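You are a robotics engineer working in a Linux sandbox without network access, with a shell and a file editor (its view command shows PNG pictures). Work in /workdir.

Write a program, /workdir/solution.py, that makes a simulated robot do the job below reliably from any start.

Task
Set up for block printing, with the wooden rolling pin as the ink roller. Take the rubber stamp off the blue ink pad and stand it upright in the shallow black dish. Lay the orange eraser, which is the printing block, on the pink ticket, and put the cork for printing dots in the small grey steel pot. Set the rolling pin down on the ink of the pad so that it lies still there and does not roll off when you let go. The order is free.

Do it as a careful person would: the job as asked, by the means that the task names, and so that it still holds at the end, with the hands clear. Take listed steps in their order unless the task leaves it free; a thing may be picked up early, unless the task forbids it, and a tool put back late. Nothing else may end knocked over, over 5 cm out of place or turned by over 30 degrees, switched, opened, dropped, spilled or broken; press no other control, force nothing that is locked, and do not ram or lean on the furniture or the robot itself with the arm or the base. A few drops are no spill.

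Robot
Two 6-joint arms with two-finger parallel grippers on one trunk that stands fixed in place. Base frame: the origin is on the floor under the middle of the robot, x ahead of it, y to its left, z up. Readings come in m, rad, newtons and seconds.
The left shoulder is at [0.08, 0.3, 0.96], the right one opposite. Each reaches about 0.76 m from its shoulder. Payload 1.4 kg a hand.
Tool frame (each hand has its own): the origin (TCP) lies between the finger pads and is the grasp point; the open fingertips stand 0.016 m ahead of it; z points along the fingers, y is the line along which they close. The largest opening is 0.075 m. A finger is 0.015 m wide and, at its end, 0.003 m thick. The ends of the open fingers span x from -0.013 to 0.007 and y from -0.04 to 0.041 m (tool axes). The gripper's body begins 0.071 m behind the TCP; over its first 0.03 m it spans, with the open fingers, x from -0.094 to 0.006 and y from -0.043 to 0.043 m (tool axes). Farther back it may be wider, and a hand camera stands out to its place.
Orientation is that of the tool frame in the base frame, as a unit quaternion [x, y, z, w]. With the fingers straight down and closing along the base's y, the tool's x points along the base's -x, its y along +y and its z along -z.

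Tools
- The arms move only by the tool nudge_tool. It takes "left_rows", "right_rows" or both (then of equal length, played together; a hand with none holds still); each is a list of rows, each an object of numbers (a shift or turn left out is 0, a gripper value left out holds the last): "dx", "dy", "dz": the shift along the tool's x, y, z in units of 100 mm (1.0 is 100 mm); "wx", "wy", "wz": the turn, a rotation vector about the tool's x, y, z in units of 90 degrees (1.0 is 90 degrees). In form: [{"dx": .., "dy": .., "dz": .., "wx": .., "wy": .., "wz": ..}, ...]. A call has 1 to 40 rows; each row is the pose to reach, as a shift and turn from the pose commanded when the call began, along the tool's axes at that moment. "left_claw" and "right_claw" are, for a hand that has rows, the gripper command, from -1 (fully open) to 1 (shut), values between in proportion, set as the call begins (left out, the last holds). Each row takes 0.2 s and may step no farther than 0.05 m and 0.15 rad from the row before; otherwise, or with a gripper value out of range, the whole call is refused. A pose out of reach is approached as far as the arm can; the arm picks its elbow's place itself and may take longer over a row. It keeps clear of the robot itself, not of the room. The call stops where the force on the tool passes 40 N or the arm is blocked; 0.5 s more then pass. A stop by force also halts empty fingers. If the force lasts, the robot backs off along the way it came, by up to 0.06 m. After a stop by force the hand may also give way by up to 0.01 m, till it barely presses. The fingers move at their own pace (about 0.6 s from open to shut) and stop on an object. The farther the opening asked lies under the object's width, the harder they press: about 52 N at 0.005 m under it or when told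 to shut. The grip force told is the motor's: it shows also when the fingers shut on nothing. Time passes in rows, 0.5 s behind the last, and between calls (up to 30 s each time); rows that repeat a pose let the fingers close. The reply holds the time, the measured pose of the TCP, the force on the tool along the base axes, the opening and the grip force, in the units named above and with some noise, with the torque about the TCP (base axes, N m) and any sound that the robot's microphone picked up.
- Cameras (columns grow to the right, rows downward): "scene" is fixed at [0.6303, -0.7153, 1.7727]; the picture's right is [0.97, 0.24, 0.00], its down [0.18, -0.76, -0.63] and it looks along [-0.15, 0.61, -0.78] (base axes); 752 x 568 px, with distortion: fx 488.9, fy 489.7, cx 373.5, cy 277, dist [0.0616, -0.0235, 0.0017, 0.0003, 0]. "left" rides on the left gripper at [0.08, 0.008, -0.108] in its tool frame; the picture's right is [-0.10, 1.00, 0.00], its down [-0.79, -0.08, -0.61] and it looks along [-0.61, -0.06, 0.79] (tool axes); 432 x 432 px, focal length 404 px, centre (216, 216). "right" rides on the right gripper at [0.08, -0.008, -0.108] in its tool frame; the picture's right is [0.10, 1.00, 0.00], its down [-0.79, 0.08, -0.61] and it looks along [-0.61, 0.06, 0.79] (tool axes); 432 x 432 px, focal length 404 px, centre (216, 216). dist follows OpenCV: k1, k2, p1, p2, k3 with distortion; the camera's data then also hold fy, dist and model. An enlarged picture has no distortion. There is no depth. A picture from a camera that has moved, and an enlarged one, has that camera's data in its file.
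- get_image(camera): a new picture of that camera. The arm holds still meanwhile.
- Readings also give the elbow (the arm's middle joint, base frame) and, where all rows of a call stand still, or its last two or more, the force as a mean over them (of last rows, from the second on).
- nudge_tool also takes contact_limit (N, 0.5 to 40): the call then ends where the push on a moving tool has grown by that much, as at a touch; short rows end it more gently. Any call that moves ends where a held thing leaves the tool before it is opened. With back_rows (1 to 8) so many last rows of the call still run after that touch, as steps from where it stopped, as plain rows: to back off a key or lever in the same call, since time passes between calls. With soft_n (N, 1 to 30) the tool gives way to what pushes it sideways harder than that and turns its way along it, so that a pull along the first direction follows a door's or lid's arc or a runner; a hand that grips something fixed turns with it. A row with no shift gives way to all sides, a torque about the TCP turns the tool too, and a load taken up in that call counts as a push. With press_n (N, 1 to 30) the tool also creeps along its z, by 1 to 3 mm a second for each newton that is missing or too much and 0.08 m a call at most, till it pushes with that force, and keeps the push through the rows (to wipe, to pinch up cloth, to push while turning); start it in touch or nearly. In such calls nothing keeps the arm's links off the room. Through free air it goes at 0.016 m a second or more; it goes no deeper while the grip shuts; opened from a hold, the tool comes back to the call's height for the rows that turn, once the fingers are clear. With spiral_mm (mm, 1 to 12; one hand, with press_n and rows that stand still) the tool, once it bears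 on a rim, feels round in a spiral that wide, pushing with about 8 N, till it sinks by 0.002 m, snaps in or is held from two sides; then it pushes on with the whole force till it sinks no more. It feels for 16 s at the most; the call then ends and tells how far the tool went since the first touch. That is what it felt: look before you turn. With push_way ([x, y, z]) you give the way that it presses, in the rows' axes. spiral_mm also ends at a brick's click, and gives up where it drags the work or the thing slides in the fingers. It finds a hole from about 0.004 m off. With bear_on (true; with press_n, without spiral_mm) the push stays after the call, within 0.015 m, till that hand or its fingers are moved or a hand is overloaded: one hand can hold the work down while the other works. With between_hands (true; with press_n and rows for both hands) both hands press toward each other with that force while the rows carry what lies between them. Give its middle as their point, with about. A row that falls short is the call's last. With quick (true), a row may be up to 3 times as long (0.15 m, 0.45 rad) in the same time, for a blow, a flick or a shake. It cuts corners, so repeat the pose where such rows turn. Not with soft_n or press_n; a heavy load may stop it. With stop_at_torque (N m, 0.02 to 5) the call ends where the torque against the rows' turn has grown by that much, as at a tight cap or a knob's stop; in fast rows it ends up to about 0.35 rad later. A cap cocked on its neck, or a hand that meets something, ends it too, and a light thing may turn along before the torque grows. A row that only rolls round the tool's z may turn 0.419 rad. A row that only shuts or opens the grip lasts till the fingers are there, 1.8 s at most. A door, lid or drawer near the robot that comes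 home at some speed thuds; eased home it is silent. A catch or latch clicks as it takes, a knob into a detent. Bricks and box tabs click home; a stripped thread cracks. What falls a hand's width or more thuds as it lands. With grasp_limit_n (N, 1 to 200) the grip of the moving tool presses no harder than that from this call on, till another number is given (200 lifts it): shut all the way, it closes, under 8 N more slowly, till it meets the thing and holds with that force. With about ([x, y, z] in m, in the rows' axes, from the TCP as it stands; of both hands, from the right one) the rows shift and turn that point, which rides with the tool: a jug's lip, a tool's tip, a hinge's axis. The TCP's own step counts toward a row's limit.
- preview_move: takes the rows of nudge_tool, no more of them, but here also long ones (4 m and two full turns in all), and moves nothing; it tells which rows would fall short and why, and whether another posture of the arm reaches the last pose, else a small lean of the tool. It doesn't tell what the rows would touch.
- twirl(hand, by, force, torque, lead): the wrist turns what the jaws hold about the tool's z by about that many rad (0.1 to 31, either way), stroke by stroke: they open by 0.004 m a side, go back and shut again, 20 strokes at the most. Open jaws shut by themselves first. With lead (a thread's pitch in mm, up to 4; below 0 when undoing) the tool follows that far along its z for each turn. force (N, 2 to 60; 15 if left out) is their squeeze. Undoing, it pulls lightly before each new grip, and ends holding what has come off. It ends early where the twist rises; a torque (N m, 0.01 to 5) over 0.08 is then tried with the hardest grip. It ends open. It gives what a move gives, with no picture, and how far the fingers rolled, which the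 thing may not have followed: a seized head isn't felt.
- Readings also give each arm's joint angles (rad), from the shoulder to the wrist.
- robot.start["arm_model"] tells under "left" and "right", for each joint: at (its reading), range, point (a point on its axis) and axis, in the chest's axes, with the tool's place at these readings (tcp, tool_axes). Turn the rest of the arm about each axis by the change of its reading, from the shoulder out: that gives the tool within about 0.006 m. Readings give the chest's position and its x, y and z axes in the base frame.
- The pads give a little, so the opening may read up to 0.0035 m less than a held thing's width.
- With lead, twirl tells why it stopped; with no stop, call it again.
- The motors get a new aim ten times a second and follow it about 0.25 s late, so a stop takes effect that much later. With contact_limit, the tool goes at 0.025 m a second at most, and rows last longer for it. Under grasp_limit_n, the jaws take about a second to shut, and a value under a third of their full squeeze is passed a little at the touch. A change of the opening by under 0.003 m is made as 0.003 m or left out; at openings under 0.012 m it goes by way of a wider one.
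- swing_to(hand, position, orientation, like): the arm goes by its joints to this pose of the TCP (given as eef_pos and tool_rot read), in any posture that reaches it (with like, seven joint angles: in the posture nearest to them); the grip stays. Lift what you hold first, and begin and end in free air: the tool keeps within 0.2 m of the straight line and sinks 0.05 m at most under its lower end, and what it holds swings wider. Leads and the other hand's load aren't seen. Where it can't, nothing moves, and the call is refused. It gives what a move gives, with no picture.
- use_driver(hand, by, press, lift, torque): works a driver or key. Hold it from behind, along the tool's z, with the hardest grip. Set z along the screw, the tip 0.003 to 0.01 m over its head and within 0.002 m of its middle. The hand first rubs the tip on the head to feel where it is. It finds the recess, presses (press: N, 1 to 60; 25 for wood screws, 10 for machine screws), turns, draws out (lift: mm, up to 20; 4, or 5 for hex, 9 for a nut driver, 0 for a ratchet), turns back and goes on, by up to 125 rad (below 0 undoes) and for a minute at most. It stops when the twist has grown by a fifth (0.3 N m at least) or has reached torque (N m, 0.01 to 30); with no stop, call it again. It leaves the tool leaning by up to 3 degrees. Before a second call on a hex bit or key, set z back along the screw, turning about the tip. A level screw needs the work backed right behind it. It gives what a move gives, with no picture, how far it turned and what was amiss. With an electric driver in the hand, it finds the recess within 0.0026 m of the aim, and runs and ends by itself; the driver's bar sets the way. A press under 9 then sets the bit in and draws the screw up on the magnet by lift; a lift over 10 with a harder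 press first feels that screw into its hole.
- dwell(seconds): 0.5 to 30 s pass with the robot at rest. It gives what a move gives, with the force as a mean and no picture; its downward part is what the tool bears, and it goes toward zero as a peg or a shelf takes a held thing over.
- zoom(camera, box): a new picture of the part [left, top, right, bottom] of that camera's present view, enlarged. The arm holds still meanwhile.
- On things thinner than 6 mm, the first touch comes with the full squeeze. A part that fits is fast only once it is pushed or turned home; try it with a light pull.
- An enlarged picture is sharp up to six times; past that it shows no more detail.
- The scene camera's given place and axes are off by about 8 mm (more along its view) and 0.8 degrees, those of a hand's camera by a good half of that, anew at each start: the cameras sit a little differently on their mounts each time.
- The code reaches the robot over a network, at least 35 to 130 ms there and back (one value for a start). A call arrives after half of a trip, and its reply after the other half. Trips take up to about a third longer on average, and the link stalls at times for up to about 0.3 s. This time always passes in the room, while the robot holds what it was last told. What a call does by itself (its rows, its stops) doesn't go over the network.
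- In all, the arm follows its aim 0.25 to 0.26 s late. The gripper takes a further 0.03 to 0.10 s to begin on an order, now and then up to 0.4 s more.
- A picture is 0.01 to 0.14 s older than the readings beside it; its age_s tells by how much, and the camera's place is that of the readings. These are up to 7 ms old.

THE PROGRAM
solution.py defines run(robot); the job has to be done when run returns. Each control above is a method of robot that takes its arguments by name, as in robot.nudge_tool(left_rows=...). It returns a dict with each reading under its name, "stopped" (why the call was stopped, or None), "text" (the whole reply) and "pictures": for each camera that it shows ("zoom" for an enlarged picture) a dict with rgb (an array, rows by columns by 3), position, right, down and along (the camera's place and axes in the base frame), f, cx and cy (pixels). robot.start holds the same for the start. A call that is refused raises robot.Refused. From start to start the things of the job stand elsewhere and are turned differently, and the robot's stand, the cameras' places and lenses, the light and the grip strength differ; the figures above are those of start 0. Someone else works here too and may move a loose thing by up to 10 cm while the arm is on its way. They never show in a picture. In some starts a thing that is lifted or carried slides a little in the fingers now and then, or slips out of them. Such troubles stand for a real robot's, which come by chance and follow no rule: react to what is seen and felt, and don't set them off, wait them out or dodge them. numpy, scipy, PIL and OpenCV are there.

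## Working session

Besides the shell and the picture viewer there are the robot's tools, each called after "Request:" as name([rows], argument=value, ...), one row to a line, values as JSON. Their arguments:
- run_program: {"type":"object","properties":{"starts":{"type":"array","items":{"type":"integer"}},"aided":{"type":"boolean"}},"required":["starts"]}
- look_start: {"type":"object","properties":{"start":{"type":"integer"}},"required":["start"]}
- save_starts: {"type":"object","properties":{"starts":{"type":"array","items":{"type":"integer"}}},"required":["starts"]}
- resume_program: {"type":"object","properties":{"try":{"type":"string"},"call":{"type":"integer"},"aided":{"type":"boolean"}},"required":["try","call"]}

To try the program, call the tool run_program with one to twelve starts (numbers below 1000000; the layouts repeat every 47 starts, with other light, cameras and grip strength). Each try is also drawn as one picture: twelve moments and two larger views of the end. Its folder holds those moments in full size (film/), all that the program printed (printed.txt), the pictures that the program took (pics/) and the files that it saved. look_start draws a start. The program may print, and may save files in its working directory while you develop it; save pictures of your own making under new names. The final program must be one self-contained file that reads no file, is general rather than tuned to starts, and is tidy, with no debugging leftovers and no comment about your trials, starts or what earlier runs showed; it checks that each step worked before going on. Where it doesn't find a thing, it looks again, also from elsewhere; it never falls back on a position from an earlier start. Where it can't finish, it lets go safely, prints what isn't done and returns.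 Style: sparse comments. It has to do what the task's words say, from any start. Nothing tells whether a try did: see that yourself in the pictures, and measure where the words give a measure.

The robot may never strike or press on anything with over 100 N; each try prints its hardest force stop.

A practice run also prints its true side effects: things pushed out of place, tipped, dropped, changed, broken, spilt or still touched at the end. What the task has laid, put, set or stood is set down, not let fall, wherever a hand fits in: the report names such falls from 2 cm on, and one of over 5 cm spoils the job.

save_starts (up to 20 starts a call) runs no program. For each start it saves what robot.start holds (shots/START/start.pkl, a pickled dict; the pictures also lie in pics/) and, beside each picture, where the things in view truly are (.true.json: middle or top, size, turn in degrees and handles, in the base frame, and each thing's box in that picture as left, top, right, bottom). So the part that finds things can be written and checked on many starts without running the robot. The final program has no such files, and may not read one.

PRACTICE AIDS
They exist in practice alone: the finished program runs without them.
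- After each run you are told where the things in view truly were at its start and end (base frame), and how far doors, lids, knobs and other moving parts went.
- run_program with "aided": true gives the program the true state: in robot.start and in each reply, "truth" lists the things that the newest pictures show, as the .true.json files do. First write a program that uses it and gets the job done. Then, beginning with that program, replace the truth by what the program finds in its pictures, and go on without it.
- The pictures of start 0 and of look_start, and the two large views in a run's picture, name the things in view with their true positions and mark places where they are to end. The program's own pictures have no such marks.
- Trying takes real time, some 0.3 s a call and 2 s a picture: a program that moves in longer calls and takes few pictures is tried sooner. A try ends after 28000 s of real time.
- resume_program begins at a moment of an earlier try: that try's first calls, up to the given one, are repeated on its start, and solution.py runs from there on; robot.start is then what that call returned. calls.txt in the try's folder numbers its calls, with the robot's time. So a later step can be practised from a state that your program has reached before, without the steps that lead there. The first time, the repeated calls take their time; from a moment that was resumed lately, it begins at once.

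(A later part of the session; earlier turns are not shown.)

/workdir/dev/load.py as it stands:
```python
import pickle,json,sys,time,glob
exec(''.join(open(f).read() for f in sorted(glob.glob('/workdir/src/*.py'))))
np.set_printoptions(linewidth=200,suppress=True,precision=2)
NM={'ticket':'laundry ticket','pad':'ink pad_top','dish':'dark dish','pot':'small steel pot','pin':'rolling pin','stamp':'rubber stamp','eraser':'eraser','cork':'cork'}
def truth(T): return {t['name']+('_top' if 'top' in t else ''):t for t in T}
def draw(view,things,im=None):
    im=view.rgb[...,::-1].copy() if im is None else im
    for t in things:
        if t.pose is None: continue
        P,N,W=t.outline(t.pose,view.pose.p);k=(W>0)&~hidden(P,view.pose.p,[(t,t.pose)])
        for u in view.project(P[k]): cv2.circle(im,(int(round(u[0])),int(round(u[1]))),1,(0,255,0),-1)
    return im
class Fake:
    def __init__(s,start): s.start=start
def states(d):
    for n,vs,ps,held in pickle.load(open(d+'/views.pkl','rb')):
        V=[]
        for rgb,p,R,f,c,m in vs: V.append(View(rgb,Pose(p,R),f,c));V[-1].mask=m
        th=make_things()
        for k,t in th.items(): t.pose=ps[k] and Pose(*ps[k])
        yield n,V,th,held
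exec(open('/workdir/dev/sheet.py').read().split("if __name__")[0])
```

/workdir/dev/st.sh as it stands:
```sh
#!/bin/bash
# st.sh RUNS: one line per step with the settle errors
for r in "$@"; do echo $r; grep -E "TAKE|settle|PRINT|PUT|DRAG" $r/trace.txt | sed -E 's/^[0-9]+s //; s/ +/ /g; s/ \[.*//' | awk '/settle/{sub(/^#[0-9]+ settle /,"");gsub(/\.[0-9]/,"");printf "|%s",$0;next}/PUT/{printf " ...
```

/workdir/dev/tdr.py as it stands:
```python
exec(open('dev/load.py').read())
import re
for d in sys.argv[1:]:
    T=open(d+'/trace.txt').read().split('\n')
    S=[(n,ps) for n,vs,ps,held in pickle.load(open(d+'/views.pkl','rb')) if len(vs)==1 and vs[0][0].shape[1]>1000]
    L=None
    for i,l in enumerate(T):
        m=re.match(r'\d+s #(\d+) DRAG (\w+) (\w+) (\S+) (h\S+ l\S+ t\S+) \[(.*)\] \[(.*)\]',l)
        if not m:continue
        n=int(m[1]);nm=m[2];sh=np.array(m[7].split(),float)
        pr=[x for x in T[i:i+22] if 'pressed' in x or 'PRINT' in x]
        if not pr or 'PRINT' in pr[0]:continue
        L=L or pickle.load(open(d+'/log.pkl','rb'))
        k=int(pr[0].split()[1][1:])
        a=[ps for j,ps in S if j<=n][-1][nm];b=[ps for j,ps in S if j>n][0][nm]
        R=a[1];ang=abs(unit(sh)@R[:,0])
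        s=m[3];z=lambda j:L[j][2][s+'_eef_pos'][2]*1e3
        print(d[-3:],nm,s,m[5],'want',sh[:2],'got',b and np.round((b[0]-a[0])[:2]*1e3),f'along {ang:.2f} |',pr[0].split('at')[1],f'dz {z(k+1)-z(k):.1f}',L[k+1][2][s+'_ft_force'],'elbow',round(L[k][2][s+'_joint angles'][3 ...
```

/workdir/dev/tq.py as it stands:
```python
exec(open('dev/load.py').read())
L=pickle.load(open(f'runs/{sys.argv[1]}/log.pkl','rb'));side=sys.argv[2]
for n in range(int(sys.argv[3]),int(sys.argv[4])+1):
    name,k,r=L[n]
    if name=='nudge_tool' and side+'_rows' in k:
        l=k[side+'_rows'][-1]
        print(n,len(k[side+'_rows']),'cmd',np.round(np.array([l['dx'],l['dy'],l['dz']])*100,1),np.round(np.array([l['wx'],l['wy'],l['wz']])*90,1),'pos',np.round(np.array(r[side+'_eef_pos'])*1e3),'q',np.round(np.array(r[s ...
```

Request:
run_program(starts=[329,333,336,344,355,374,358,360])

```text
start 329: the program ran to its end; ended at 496 s after 266 calls; force stops 0; side effects: none; picture: runs/024_start329/film.png
truly, at the start (base frame, m): rubber stamp middle [0.514, -0.143, 0.963], turned -90.0 degrees; dark dish middle [0.662, -0.364, 0.926], turned -154.0 degrees; eraser middle [0.694, -0.046, 0.916], turned 161.0 degrees; laundry ticket middle [0.609, 0.122, 0.911], turned -172.0 degrees; cork middle [0.491, -0.006, 0.92], turned 106.0 degrees; small steel pot middle [0.446, 0.196, 0.943], turned 119.0 degrees; rolling pin middle [0.426, -0.143, 0.938], turned -90.0 degrees; ink pad top [0.514, -0.143, 0.924], turned -90.0 degrees; ink pad middle [0.55, -0.143, 0.918], turned -90.0 degrees; cupboard door middle [0.427, -0.145, 0.51], turned to 0.0 degrees (shut 0.0, open 94.0)
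truly, at the end (base frame, m): rubber stamp middle [0.663, -0.366, 0.953], turned -89.0 degrees; dark dish middle [0.662, -0.364, 0.926], turned -154.0 degrees; eraser middle [0.617, 0.121, 0.918], turned -179.0 degrees; laundry ticket middle [0.609, 0.122, 0.911], turned -172.0 degrees; cork middle [0.444, 0.197, 0.924], turned 118.0 degrees; small steel pot middle [0.446, 0.196, 0.943], turned 119.0 degrees; rolling pin middle [0.516, -0.152, 0.954], turned -90.0 degrees
truly, parts that move: cupboard door turns from 0 (shut) to 94 (open) degrees: 0 at the start, 0 to 0 on the way, 0 at the end
real 554 cpu 54 sim 495.7 calls 266

start 333: the program ran to its end; ended at 567 s after 317 calls; force stops 0; side effects: none; picture: runs/024_start333/film.png
truly, at the start (base frame, m): rubber stamp middle [0.514, -0.118, 0.963], turned -90.0 degrees; dark dish middle [0.674, -0.313, 0.926], turned 67.0 degrees; eraser middle [0.742, 0.158, 0.916], turned 5.0 degrees; laundry ticket middle [0.592, 0.195, 0.911], turned -75.0 degrees; cork middle [0.404, 0.061, 0.921], turned 51.0 degrees; small steel pot middle [0.488, 0.244, 0.943], turned -102.0 degrees; rolling pin middle [0.416, -0.235, 0.938], turned -94.0 degrees; ink pad top [0.514, -0.118, 0.924], turned -90.0 degrees
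truly, at the end (base frame, m): rubber stamp middle [0.675, -0.312, 0.953], turned -71.0 degrees; dark dish middle [0.674, -0.313, 0.926], turned 67.0 degrees; eraser middle [0.59, 0.198, 0.918], turned 14.0 degrees; laundry ticket middle [0.592, 0.197, 0.911], turned -75.0 degrees; cork middle [0.478, 0.251, 0.924], turned 69.0 degrees; small steel pot middle [0.488, 0.244, 0.943], turned -102.0 degrees; rolling pin middle [0.507, -0.104, 0.954], turned -85.0 degrees
truly, parts that move: tap lever turns from 0 (shut) to 40 (open) degrees: 0 at the start, 0 to 0 on the way, 0 at the end; cupboard door turns from 0 (shut) to 94 (open) degrees: 0 at the start, 0 to 0 on the way, 0 at the end
real 659 cpu 71 sim 566.4 calls 317

start 336: the program ran to its end; ended at 481 s after 267 calls; force stops 0; side effects: none; picture: runs/024_start336/film.png
truly, at the start (base frame, m): rubber stamp middle [0.514, -0.11, 0.963], turned -90.0 degrees; dark dish middle [0.635, -0.318, 0.926], turned 149.0 degrees; eraser middle [0.521, 0.105, 0.916], turned 70.0 degrees; laundry ticket middle [0.585, 0.289, 0.911], turned -33.0 degrees; cork middle [0.618, -0.003, 0.921], turned -51.0 degrees; small steel pot middle [0.439, 0.251, 0.943], turned 9.0 degrees; rolling pin middle [0.425, -0.11, 0.938], turned -90.0 degrees; ink pad top [0.514, -0.11, 0.924], turned -90.0 degrees; ink pad middle [0.55, -0.11, 0.918], turned -90.0 degrees; cupboard door middle [0.427, -0.095, 0.51], turned to 0.0 degrees (shut 0.0, open 94.0)
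truly, at the end (base frame, m): rubber stamp middle [0.634, -0.321, 0.953], turned -81.0 degrees; dark dish middle [0.637, -0.318, 0.926], turned 149.0 degrees; eraser middle [0.582, 0.289, 0.918], turned 120.0 degrees; laundry ticket middle [0.583, 0.286, 0.911], turned -32.0 degrees; cork middle [0.427, 0.251, 0.924], turned -54.0 degrees; small steel pot middle [0.439, 0.251, 0.943], turned 9.0 degrees; rolling pin middle [0.519, -0.112, 0.954], turned -90.0 degrees; ink pad top [0.514, -0.11, 0.924], turned -90.0 degrees
truly, parts that move: cupboard door turns from 0 (shut) to 94 (open) degrees: 0 at the start, 0 to 0 on the way, 0 at the end
the eraser has slipped out
real 537 cpu 56 sim 480.4 calls 267

start 344: the program ran to its end; ended at 557 s after 291 calls; force stops 0; side effects: none; picture: runs/024_start344/film.png
truly, at the start (base frame, m): rubber stamp middle [0.514, -0.157, 0.963], turned -90.0 degrees; dark dish middle [0.57, -0.317, 0.926], turned -90.0 degrees; eraser middle [0.666, 0.149, 0.916], turned 104.0 degrees; laundry ticket middle [0.557, 0.063, 0.911], turned 4.0 degrees; cork middle [0.655, -0.053, 0.921], turned -130.0 degrees; small steel pot middle [0.468, 0.176, 0.943], turned 3.0 degrees; rolling pin middle [0.419, -0.153, 0.938], turned -86.0 degrees; ink pad top [0.514, -0.157, 0.924], turned -90.0 degrees; ink pad middle [0.55, -0.157, 0.918], turned -90.0 degrees
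truly, at the end (base frame, m): rubber stamp middle [0.57, -0.319, 0.953], turned -91.0 degrees; dark dish middle [0.57, -0.317, 0.926], turned -90.0 degrees; eraser middle [0.615, 0.032, 0.918], turned 165.0 degrees; laundry ticket middle [0.609, 0.037, 0.911], turned 9.0 degrees; cork middle [0.456, 0.177, 0.924], turned -110.0 degrees; small steel pot middle [0.468, 0.176, 0.943], turned 3.0 degrees; rolling pin middle [0.513, -0.163, 0.954], turned -110.0 degrees
truly, parts that move: cupboard door turns from 0 (shut) to 94 (open) degrees: 0 at the start, 0 to 0 on the way, 0 at the end
the eraser has slipped out
real 617 cpu 62 sim 556.6 calls 291

start 355: the program ran to its end; ended at 626 s after 333 calls; force stops 0; side effects: none; picture: runs/024_start355/film.png
truly, at the start (base frame, m): rubber stamp middle [0.589, -0.14, 0.963], turned -90.0 degrees; dark dish middle [0.668, -0.316, 0.926], turned -173.0 degrees; eraser middle [0.703, -0.022, 0.916], turned -59.0 degrees; laundry ticket middle [0.641, 0.232, 0.911], turned 1.0 degrees; cork middle [0.587, -0.03, 0.921], turned 147.0 degrees; small steel pot middle [0.445, 0.164, 0.943], turned -34.0 degrees; rolling pin middle [0.5, -0.14, 0.938], turned -90.0 degrees; ink pad top [0.589, -0.14, 0.924], turned -90.0 degrees; ink pad middle [0.625, -0.14, 0.918], turned -90.0 degrees; cupboard door middle [0.427, -0.095, 0.51], turned to 0.0 degrees (shut 0.0, open 94.0)
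truly, at the end (base frame, m): rubber stamp middle [0.666, -0.314, 0.953], turned -70.0 degrees; dark dish middle [0.669, -0.316, 0.926], turned -173.0 degrees; eraser middle [0.645, 0.234, 0.918], turned -45.0 degrees; laundry ticket middle [0.641, 0.232, 0.911], turned 1.0 degrees; cork middle [0.453, 0.171, 0.924], turned 140.0 degrees; small steel pot middle [0.445, 0.164, 0.943], turned -34.0 degrees; rolling pin middle [0.584, -0.143, 0.954], turned -94.0 degrees
truly, parts that move: cupboard door turns from 0 (shut) to 94 (open) degrees: 0 at the start, 0 to 0 on the way, 0 at the end
real 720 cpu 88 sim 626.2 calls 333

start 374: the program ran to its end; ended at 576 s after 303 calls; force stops 0; side effects: none; picture: runs/024_start374/film.png
truly, at the start (base frame, m): rubber stamp middle [0.514, -0.159, 0.963], turned -90.0 degrees; dark dish middle [0.572, -0.311, 0.926], turned -2.0 degrees; eraser middle [0.753, -0.048, 0.916], turned 7.0 degrees; laundry ticket middle [0.636, 0.238, 0.911], turned -86.0 degrees; cork middle [0.561, -0.022, 0.921], turned 73.0 degrees; small steel pot middle [0.479, 0.256, 0.943], turned 177.0 degrees; rolling pin middle [0.41, -0.215, 0.938], turned 94.0 degrees; ink pad top [0.514, -0.159, 0.924], turned -90.0 degrees; ink pad middle [0.55, -0.159, 0.918], turned -90.0 degrees
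truly, at the end (base frame, m): rubber stamp middle [0.577, -0.308, 0.953], turned -80.0 degrees; dark dish middle [0.572, -0.311, 0.926], turned -2.0 degrees; eraser middle [0.637, 0.239, 0.918], turned -44.0 degrees; laundry ticket middle [0.636, 0.238, 0.911], turned -86.0 degrees; cork middle [0.468, 0.258, 0.924], turned 63.0 degrees; small steel pot middle [0.479, 0.256, 0.943], turned 177.0 degrees; rolling pin middle [0.516, -0.148, 0.954], turned 70.0 degrees
truly, parts that move: cupboard door turns from 0 (shut) to 94 (open) degrees: 0 at the start, 0 to 0 on the way, 0 at the end
real 632 cpu 66 sim 575.5 calls 303

start 358: the program ran to its end; ended at 490 s after 270 calls; force stops 0; side effects: none; picture: runs/024_start358/film.png
truly, at the start (base frame, m): rubber stamp middle [0.514, -0.137, 0.963], turned -90.0 degrees; dark dish middle [0.674, -0.313, 0.926], turned 75.0 degrees; eraser middle [0.664, 0.113, 0.916], turned -101.0 degrees; laundry ticket middle [0.665, 0.242, 0.911], turned -49.0 degrees; cork middle [0.498, -0.012, 0.921], turned 15.0 degrees; small steel pot middle [0.551, 0.101, 0.943], turned 154.0 degrees; rolling pin middle [0.425, -0.137, 0.938], turned -90.0 degrees; ink pad top [0.514, -0.137, 0.924], turned -90.0 degrees; ink pad middle [0.55, -0.137, 0.918], turned -90.0 degrees; cupboard door middle [0.427, -0.045, 0.51], turned to 0.0 degrees (shut 0.0, open 94.0)
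truly, at the end (base frame, m): rubber stamp middle [0.68, -0.314, 0.953], turned -61.0 degrees; dark dish middle [0.675, -0.313, 0.926], turned 75.0 degrees; eraser middle [0.669, 0.24, 0.918], turned -46.0 degrees; laundry ticket middle [0.665, 0.241, 0.911], turned -49.0 degrees; cork middle [0.554, 0.1, 0.924], turned 48.0 degrees; small steel pot middle [0.551, 0.101, 0.943], turned 154.0 degrees; rolling pin middle [0.52, -0.148, 0.954], turned -90.0 degrees
truly, parts that move: cupboard door turns from 0 (shut) to 94 (open) degrees: 0 at the start, 0 to 0 on the way, 0 at the end
real 560 cpu 65 sim 490.1 calls 270

start 360: the program ran to its end; ended at 512 s after 282 calls; force stops 0; side effects: none; picture: runs/024_start360/film.png
truly, at the start (base frame, m): rubber stamp middle [0.514, -0.154, 0.963], turned -90.0 degrees; dark dish middle [0.606, -0.312, 0.926], turned -85.0 degrees; eraser middle [0.645, -0.054, 0.916], turned -177.0 degrees; laundry ticket middle [0.649, 0.224, 0.911], turned 178.0 degrees; cork middle [0.49, -0.063, 0.92], turned 106.0 degrees; small steel pot middle [0.526, 0.231, 0.943], turned -129.0 degrees; rolling pin middle [0.425, -0.154, 0.938], turned -90.0 degrees; ink pad top [0.514, -0.154, 0.924], turned -90.0 degrees; ink pad middle [0.55, -0.154, 0.918], turned -90.0 degrees; cupboard door middle [0.427, -0.045, 0.51], turned to 0.0 degrees (shut 0.0, open 94.0)
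truly, at the end (base frame, m): rubber stamp middle [0.607, -0.313, 0.953], turned -90.0 degrees; dark dish middle [0.606, -0.312, 0.926], turned -85.0 degrees; eraser middle [0.652, 0.224, 0.918], turned 135.0 degrees; laundry ticket middle [0.65, 0.224, 0.911], turned 178.0 degrees; cork middle [0.519, 0.242, 0.925], turned 80.0 degrees; small steel pot middle [0.526, 0.231, 0.943], turned -129.0 degrees; rolling pin middle [0.511, -0.15, 0.954], turned -95.0 degrees
truly, parts that move: cupboard door turns from 0 (shut) to 94 (open) degrees: 0 at the start, 0 to 0 on the way, 0 at the end
real 578 cpu 60 sim 511.2 calls 282
```

```bash
cd /workdir; bash dev/st.sh runs/024* | grep -v "^$"; python3 dev/tdr.py runs/024*; grep -l -E "UPSET|LOST" runs/024*/trace.txt
```

```text
runs/024_start329
#52 TAKE stamp right 1.0/1.0 h-21 l0 t45 |0|1|0|0|4 PUT|4 2|1|1|0
#90 TAKE cork left 0.7/1.4 h9 l-4 t30 |1|3 2|2|5 2 1|1 PUT|3 1|2|1|1
#133 DRAG eraser right 6.2 h75 l-50 t40 |2|3 0|1|1 1 1
#164 TAKE eraser left 4.0/4.3 h-23 l-8 t50 |8 12 1|1|3 2|5 4 1|13 5 PUT|1|6 1|0|1
#210 TAKE pin right 0.1/0.1 h-91 l0 t-15 |2|3 1|0|1 0|15 7 PUT|6 4 0|2 1|1|4 1 1
runs/024_start333
#52 TAKE stamp right 1.2/1.3 h-29 l0 t50 |1|2|3 2|2 1|3 PUT|4 2|4 1|5 2|3 2 0
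#96 TAKE cork left 0.6/1.5 h-38 l4 t30 |0|3 1|0|0|6 1 PUT|3 1|1|0|2 0
#138 TAKE eraser left 4.6/4.7 h-1 l-8 t50 
#147 DRAG eraser left 19.6 h-50 l50 t40 |3 4 1|4 1|0|4 0
#177 DRAG eraser left 6.3 h-75 l55 t40 |4 2|1|1|0
#205 TAKE eraser left 0.8/0.8 h-6 l0 t40 |3 1|5 4|3 1|7 4 1|5 PUT|3 1|2|2|2 0
#251 TAKE pin right 0.1/0.2 h-93 l0 t-15 |0|2|1|1 1|13 8 PUT|9 2|4 4|1|5 5 4
runs/024_start336
#52 TAKE stamp right 0.8/0.8 h-29 l0 t40 |1|2 1|1|0|1 PUT|7 6 1|3 2|3 2|1 5 1
#96 TAKE cork left 4.8/5.5 h25 l-20 t40 |2|2|1|2 1|7 0 PUT|1|1|0|1
#137 TAKE eraser left 0.7/0.8 h72 l-5 t-15 |4 6 9|6 1|1|2 0|#160 settle PUT
#162 PRINT the eraser has slipped out 
#171 TAKE eraser left 0.8/0.9 h-98 l3 t30 |5 7 3|7 3|1|0|1 PUT|1|4 1|0|1
#214 TAKE pin right 0.1/0.1 h-89 l0 t-10 |2|1|1|1 1|12 7 PUT|7 2|0|1|1 2 1
runs/024_start344
#52 TAKE stamp right 0.4/0.4 h-29 l0 t30 |0|2|0|0|1 PUT|4 2|2|1|2 0
#91 DRAG cork right 4.2 h75 l-45 t30 |3 3 1|4 1|2|2 3 0
#122 TAKE cork left 1.4/1.9 h-36 l0 t48 |1|6 1|1|0|7 1 PUT|2|1|0|1
#164 TAKE eraser left 3.5/3.6 h-60 l8 t50 |6 1|1|2|1|#185 settle PUT
#187 PRINT the eraser has slipped out 
#195 TAKE eraser left 1.7/1.8 h-47 l3 t48 |8 1|4 3|6 0|1|2 PUT|2|2 4|4 3|2 2 0
#241 TAKE pin right 0.3/1.8 h95 l0 t25 |2|2|0|1 0|13 2 PUT|5 4 4|0|1|1
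runs/024_start355
#52 TAKE stamp right 1.2/1.3 h-30 l0 t50 |2|5 3|3 1|0|1 PUT|5 2|5 1|3 3|5 4 0
#99 DRAG cork right 4.2 h-0 l0 t40 |1|4 7|1|0
#126 DRAG cork left 2.9 h15 l-40 t20 |3 0|3 1|2|0
#154 TAKE cork left 4.5/5.1 h88 l-16 t-20 |1|2|0|2 2 1|12 1 PUT|5 1|3 3|2|2 2 2
#201 DRAG eraser left 14.0 h60 l-55 t10 |2|1|0|1
#228 TAKE eraser left 3.6/3.6 h-50 l8 t50 |6 1|5 3|3 1|0|5 PUT|4 0|9 1|4 1|0
#273 TAKE pin right 0.3/2.9 h-90 l7 t-20 |1|1|1|1|25 10 PUT|6 4 1|6 4|1|1 4 1
runs/024_start358
#52 TAKE stamp right 1.2/1.3 h-29 l0 t50 |1|1|2|0|6 1 PUT|2|10 8|3 2|4 3 2
#94 TAKE cork left 0.9/3.2 h-72 l-4 t40 |1|1|2 1|2 2 2|2 PUT|3 1|3 2|1|0
#137 DRAG eraser left 7.2 h65 l-50 t-10 |2|4 4|2 2|1 3 3
#168 TAKE eraser left 3.6/3.7 h-80 l5 t48 |4 2|1|1|0|2 PUT|5 2|2|1|1 1
#210 TAKE pin right 0.2/0.6 h-89 l7 t-15 |1|2 0|0|1 1|23 6 PUT|3 0|5 3|1|3 0
runs/024_start360
#52 TAKE stamp right 0.6/0.6 h-31 l0 t35 |0|0|2 1|0|1 PUT|2|0|0|1
#90 TAKE cork left 2.6/3.8 h-6 l-8 t30 |1|0|2|1|9 0 PUT|5 3 1|3 0|1|0
#134 TAKE eraser right 1.1/2.2 h3 l0 t47 |3 0|9 2|1|3 1|2 PUT|2|6 2|0|3 2 3
#180 TAKE eraser left 1.0/1.3 h-13 l0 t45 |2|2 1|2|2 2 1|8 0 PUT|8 1|1|2 5|3 3 1
#227 TAKE pin right 0.0/0.2 h-91 l0 t-5 |0|0|2 2|1|14 4 PUT|7 3 3|1|2 2|2 2 0
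runs/024_start374
#52 TAKE stamp right 0.3/0.3 h-30 l0 t25 |8 4 5|10 3|3 2|2 2 1|4 PUT|0|5 2|3 0|1
#98 TAKE cork left 1.0/1.6 h-17 l4 t42 |1|6 3|3 0|0|1 PUT|4 0|1|0|0
#141 DRAG eraser right 12.3 h-90 l55 t-0 |2|2|1|0
#168 TAKE eraser right 1.1/1.9 h3 l0 t48 |1|7 1|4 7|0|1 PUT|1|8 1|1|0
#210 TAKE eraser left 0.8/0.9 h-30 l0 t40 |1|4 1|1|0|12 1 PUT|2|4 2|1|2 1
#253 TAKE pin right 0.1/2.1 h94 l0 t15 |1|1|0|1 0|7 2 PUT|2|10 3|0|1 0
329 eraser right h75 l-50 t40 want [-67.6  18.1] got [-47.  14.] along 0.99 |  [3.6 0.8 1.2] aim -8 F [3.7, 0.4, 3.7] dz -0.3 [6.4, 2.1, 0.6] elbow 47
333 eraser left h-50 l50 t40 want [ -65.  -112.6] got [-14. -79.] along 0.57 |  [ 1.4 -0.1 -0.2] aim -5 F [1.5, -0.5, 0.3] dz -0.8 [1.6, 0.2, 0.4] elbow 38
333 eraser left h-75 l55 t40 want [-125.6  -33.6] got [-106.  -31.] along 0.93 |  [ 1.2  0.7 -0.9] aim -5 F [-3.7, 0.8, 0.2] dz -0.3 [6.6, -1.8, -0.7] elbow 43
344 cork right h75 l-45 t30 want [-67.6  18.1] got [-44.  11.] along 0.91 |  [2.3 1.1 0.8] aim -5 F [-0.1, -0.3, 1.7] dz 3.7 [5.8, 2.0, 0.6] elbow 46
355 cork right h-0 l0 t40 want [ 0. 40.] got [-8. 25.] along 0.83 |  [ 0.6 -0.   1.7] aim -5 F [7.5, 3.7, 3.6] dz 0.7 [-4.9, -4.7, -1.2] elbow 53
355 cork left h15 l-40 t20 want [-10.4  38.6] got [-13.  17.] along 0.64 |  [ 3.9 -1.7  1.6] aim -5 F [6.2, -3.2, 2.4] dz -1.0 [7.8, -4.3, 1.5] elbow 48
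355 eraser left h60 l-55 t10 want [-103.9   60. ] got [-62.  31.] along 0.85 |  [ 0.6 -1.   0.7] aim -5 F [-0.2, -0.4, 1.7] dz -1.9 [4.6, -1.4, 0.3] elbow 45
358 eraser left h65 l-50 t-10 want [-81.3  81.3] got [-71.  69.] along 0.54 |  [ 1.2 -0.5  1. ] aim -5 F [-1.0, 0.6, 1.4] dz -0.5 [9.7, -0.8, -0.1] elbow 48
374 eraser right h-90 l55 t-0 want [-120.    0.] got [-106.   -1.] along 0.99 |  [3.  0.9 0.4] aim -5 F [3.7, 1.5, 2.2] dz 0.1 [7.6, 3.1, -0.3] elbow 46
runs/024_start329/trace.txt
runs/024_start333/trace.txt
runs/024_start336/trace.txt
runs/024_start344/trace.txt
runs/024_start355/trace.txt
runs/024_start358/trace.txt
runs/024_start360/trace.txt
runs/024_start374/trace.txt
```

```bash
cd /workdir; for d in runs/024*; do echo ${d: -3} $(grep -E "UPSET|LOST" $d/trace.txt | sed -E 's/^[0-9]+s (#[0-9]+).*(UPSET|LOST)/\1\2/; s/ //g' | head -8); done; f(){ awk -v a=$2 -v b=$3 '{n=substr($2,2)+0} n>=a && n<=b' runs/$1/trace.txt | grep -v -E "  reg [0-9]" | cut -c1-160; echo; }; f 024_start336 155 171; f 024_start344 178 195;  f 024_start333 138 147; python3 dev/tq.py 024_start336 left 157 161
```

```text
329 #125LOST['cork']
333 #130LOST['cork']
336 #129LOST['cork']
344 #156LOST['cork']
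355 #193LOST['cork']
358 #129LOST['cork']
360 #126LOST['cork']
374 #133LOST['cork']
301s #156   settle 2.6 0.7
301s #156   down h71 l-5 t-15 stop 5 at [-1.   0.3  4.8]
304s #158   pressed at [ 2.  -0.4  1.6] aim -5 F [6.4, -0.1, 3.8]
306s #159   grip 0 -> 21.5 shift [-1.  -0.  -0.8]
306s #159   gripped gap 0.0215 hold [-1.3  0.  14.1]
307s #160 STOPPED stopped in row 5 (left hand): the held thing left the tool; the commanded pose is now the measured one
307s #160   settle
307s #160 PUT onto_goal
314s #162 PRINT the eraser has slipped out
328s #171   see tic 0.96/1.0>0.96 pad 0.83/1.0>0.83 dis 0.63/0.9>0.63 pot 0.85/1.0>0.86 pin 0.62/1.0>0.62 sta 0.74/1.0>0.72 era 0.19/1.0>0.84 moved 0  
328s #171 TAKE eraser left 0.8/0.9 h-98 l3 t30 [513.  122.2 928.3] gap 46

358s #178   see tic 0.99/0.3 pad 0.85/0.8 pin 0.66/0.5 era 0.40/1.0>0.40 moved 0  
361s #179   settle 2.5
362s #180   settle 1.0
362s #180   down h-58 l8 t50 stop 5 at [-0.7 -1.   4.2]
367s #183   pressed at [ 1.5 -0.3 -0.9] aim -8 F [5.5, 0.6, 3.6]
369s #184   grip 0 -> 21.2 shift [ 0.6  0.1 -1.1]
369s #184   gripped gap 0.0212 hold [ 4.  -0.  11.5]
372s #185 STOPPED stopped in row 7 (left hand): the held thing left the tool; the commanded pose is now the measured one
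372s #185   settle
372s #185 PUT onto_goal
379s #187 PRINT the eraser has slipped out
391s #195   see tic 0.33/1.0>0.97 pad 0.84/1.0>0.86 dis 0.60/1.0>0.59 pot 0.83/1.0>0.84 pin 0.68/1.0>0.68 sta 0.77/1.0>0.77 era 0.19/1.0>0.84 moved 0  
391s #195 TAKE eraser left 1.7/1.8 h-47 l3 t48 [656.8 160.1 926.7] gap 46

269s #138   see tic 0.95/1.0>0.95 pad 0.75/1.0>0.75 dis 0.62/1.0>0.62 pot 0.73/1.0>0.72 pin 0.66/1.0>0.66 sta 0.73/1.0>0.75 era 0.59/1.0>0.59 moved 0  
269s #138 TAKE eraser left 4.6/4.7 h-1 l-8 t50 [695.7 159.1 928.2] gap 41
273s #139   grip 41 -> 41.4 shift [-0.7  0.1 -0. ]
284s #144   see tic 0.94/1.0 pad 0.82/0.4 pot 0.67/0.8 pin 0.64/0.2 era 0.57/1.0 moved 0  
287s #147   see tic 0.94/0.7 pad 0.84/0.4 pot 0.77/0.7 pin 0.61/0.2 era 0.59/1.9>0.65 moved 24  
287s #147 DRAG eraser left 19.6 h-50 l50 t40 [762.9 209.3 926.6] [ -65.  -112.6    0. ]

157 5 cmd [-3.5  0.9 11.1] [-0.4 -0.1 -0.2] pos [521. 105. 938.] q [12.2 48.9  0.  50.  73.9 72.  82.3] F [ 3. -0.  2.] 
158 5 cmd [-2.2  1.4  5.6] [-0.3 -0.   0.2] pos [522. 105. 937.] q [12.2 48.8  0.  50.2 73.4 71.9 82.3] F [ 6. -0.  4.] 
159 3 cmd [0. 0. 0.] [0. 0. 0.] pos [521. 105. 936.] q [12.1 48.7  0.  50.8 73.2 71.5 82.1] F [ 2. -0.  2.] 
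160 7 cmd [  8.8  -3.1 -29.5] [0.6 0.4 0.1] pos [519. 106. 960.] q [12.  48.3  0.  46.1 77.8 71.5 82.1] F [-1.  1. -2.] 
161 17 cmd [-183.2    2.4  -75.8] [  9.4  -5.2 -32. ] pos [580. 291. 980.] q [-9.1 49.5  0.  39.6 79.6 72.8 95. ] F [-8. -2. -2.] 
```

```bash
cd /workdir; ls; wc -l src/*.py; ls runs | tail -20
```

```text
__pycache__
dev
pics
runs
shots
solution.py
src
src_v013
src_v017
src_v022
start0
tab.py
  108 src/a_geom.py
  217 src/b_shapes.py
  297 src/c_vision.py
   63 src/d_kin.py
  114 src/e_grain.py
  162 src/f_arm.py
  331 src/g_plan.py
  216 src/h_scene.py
  308 src/i_job.py
 1816 total
021_start240
021_start264
022_start282
022_start285
022_start286
022_start289
022_start293
022_start295
022_start297
022_start299
023_start332
023_start340
024_start329
024_start333
024_start336
024_start344
024_start355
024_start358
024_start360
024_start374
```

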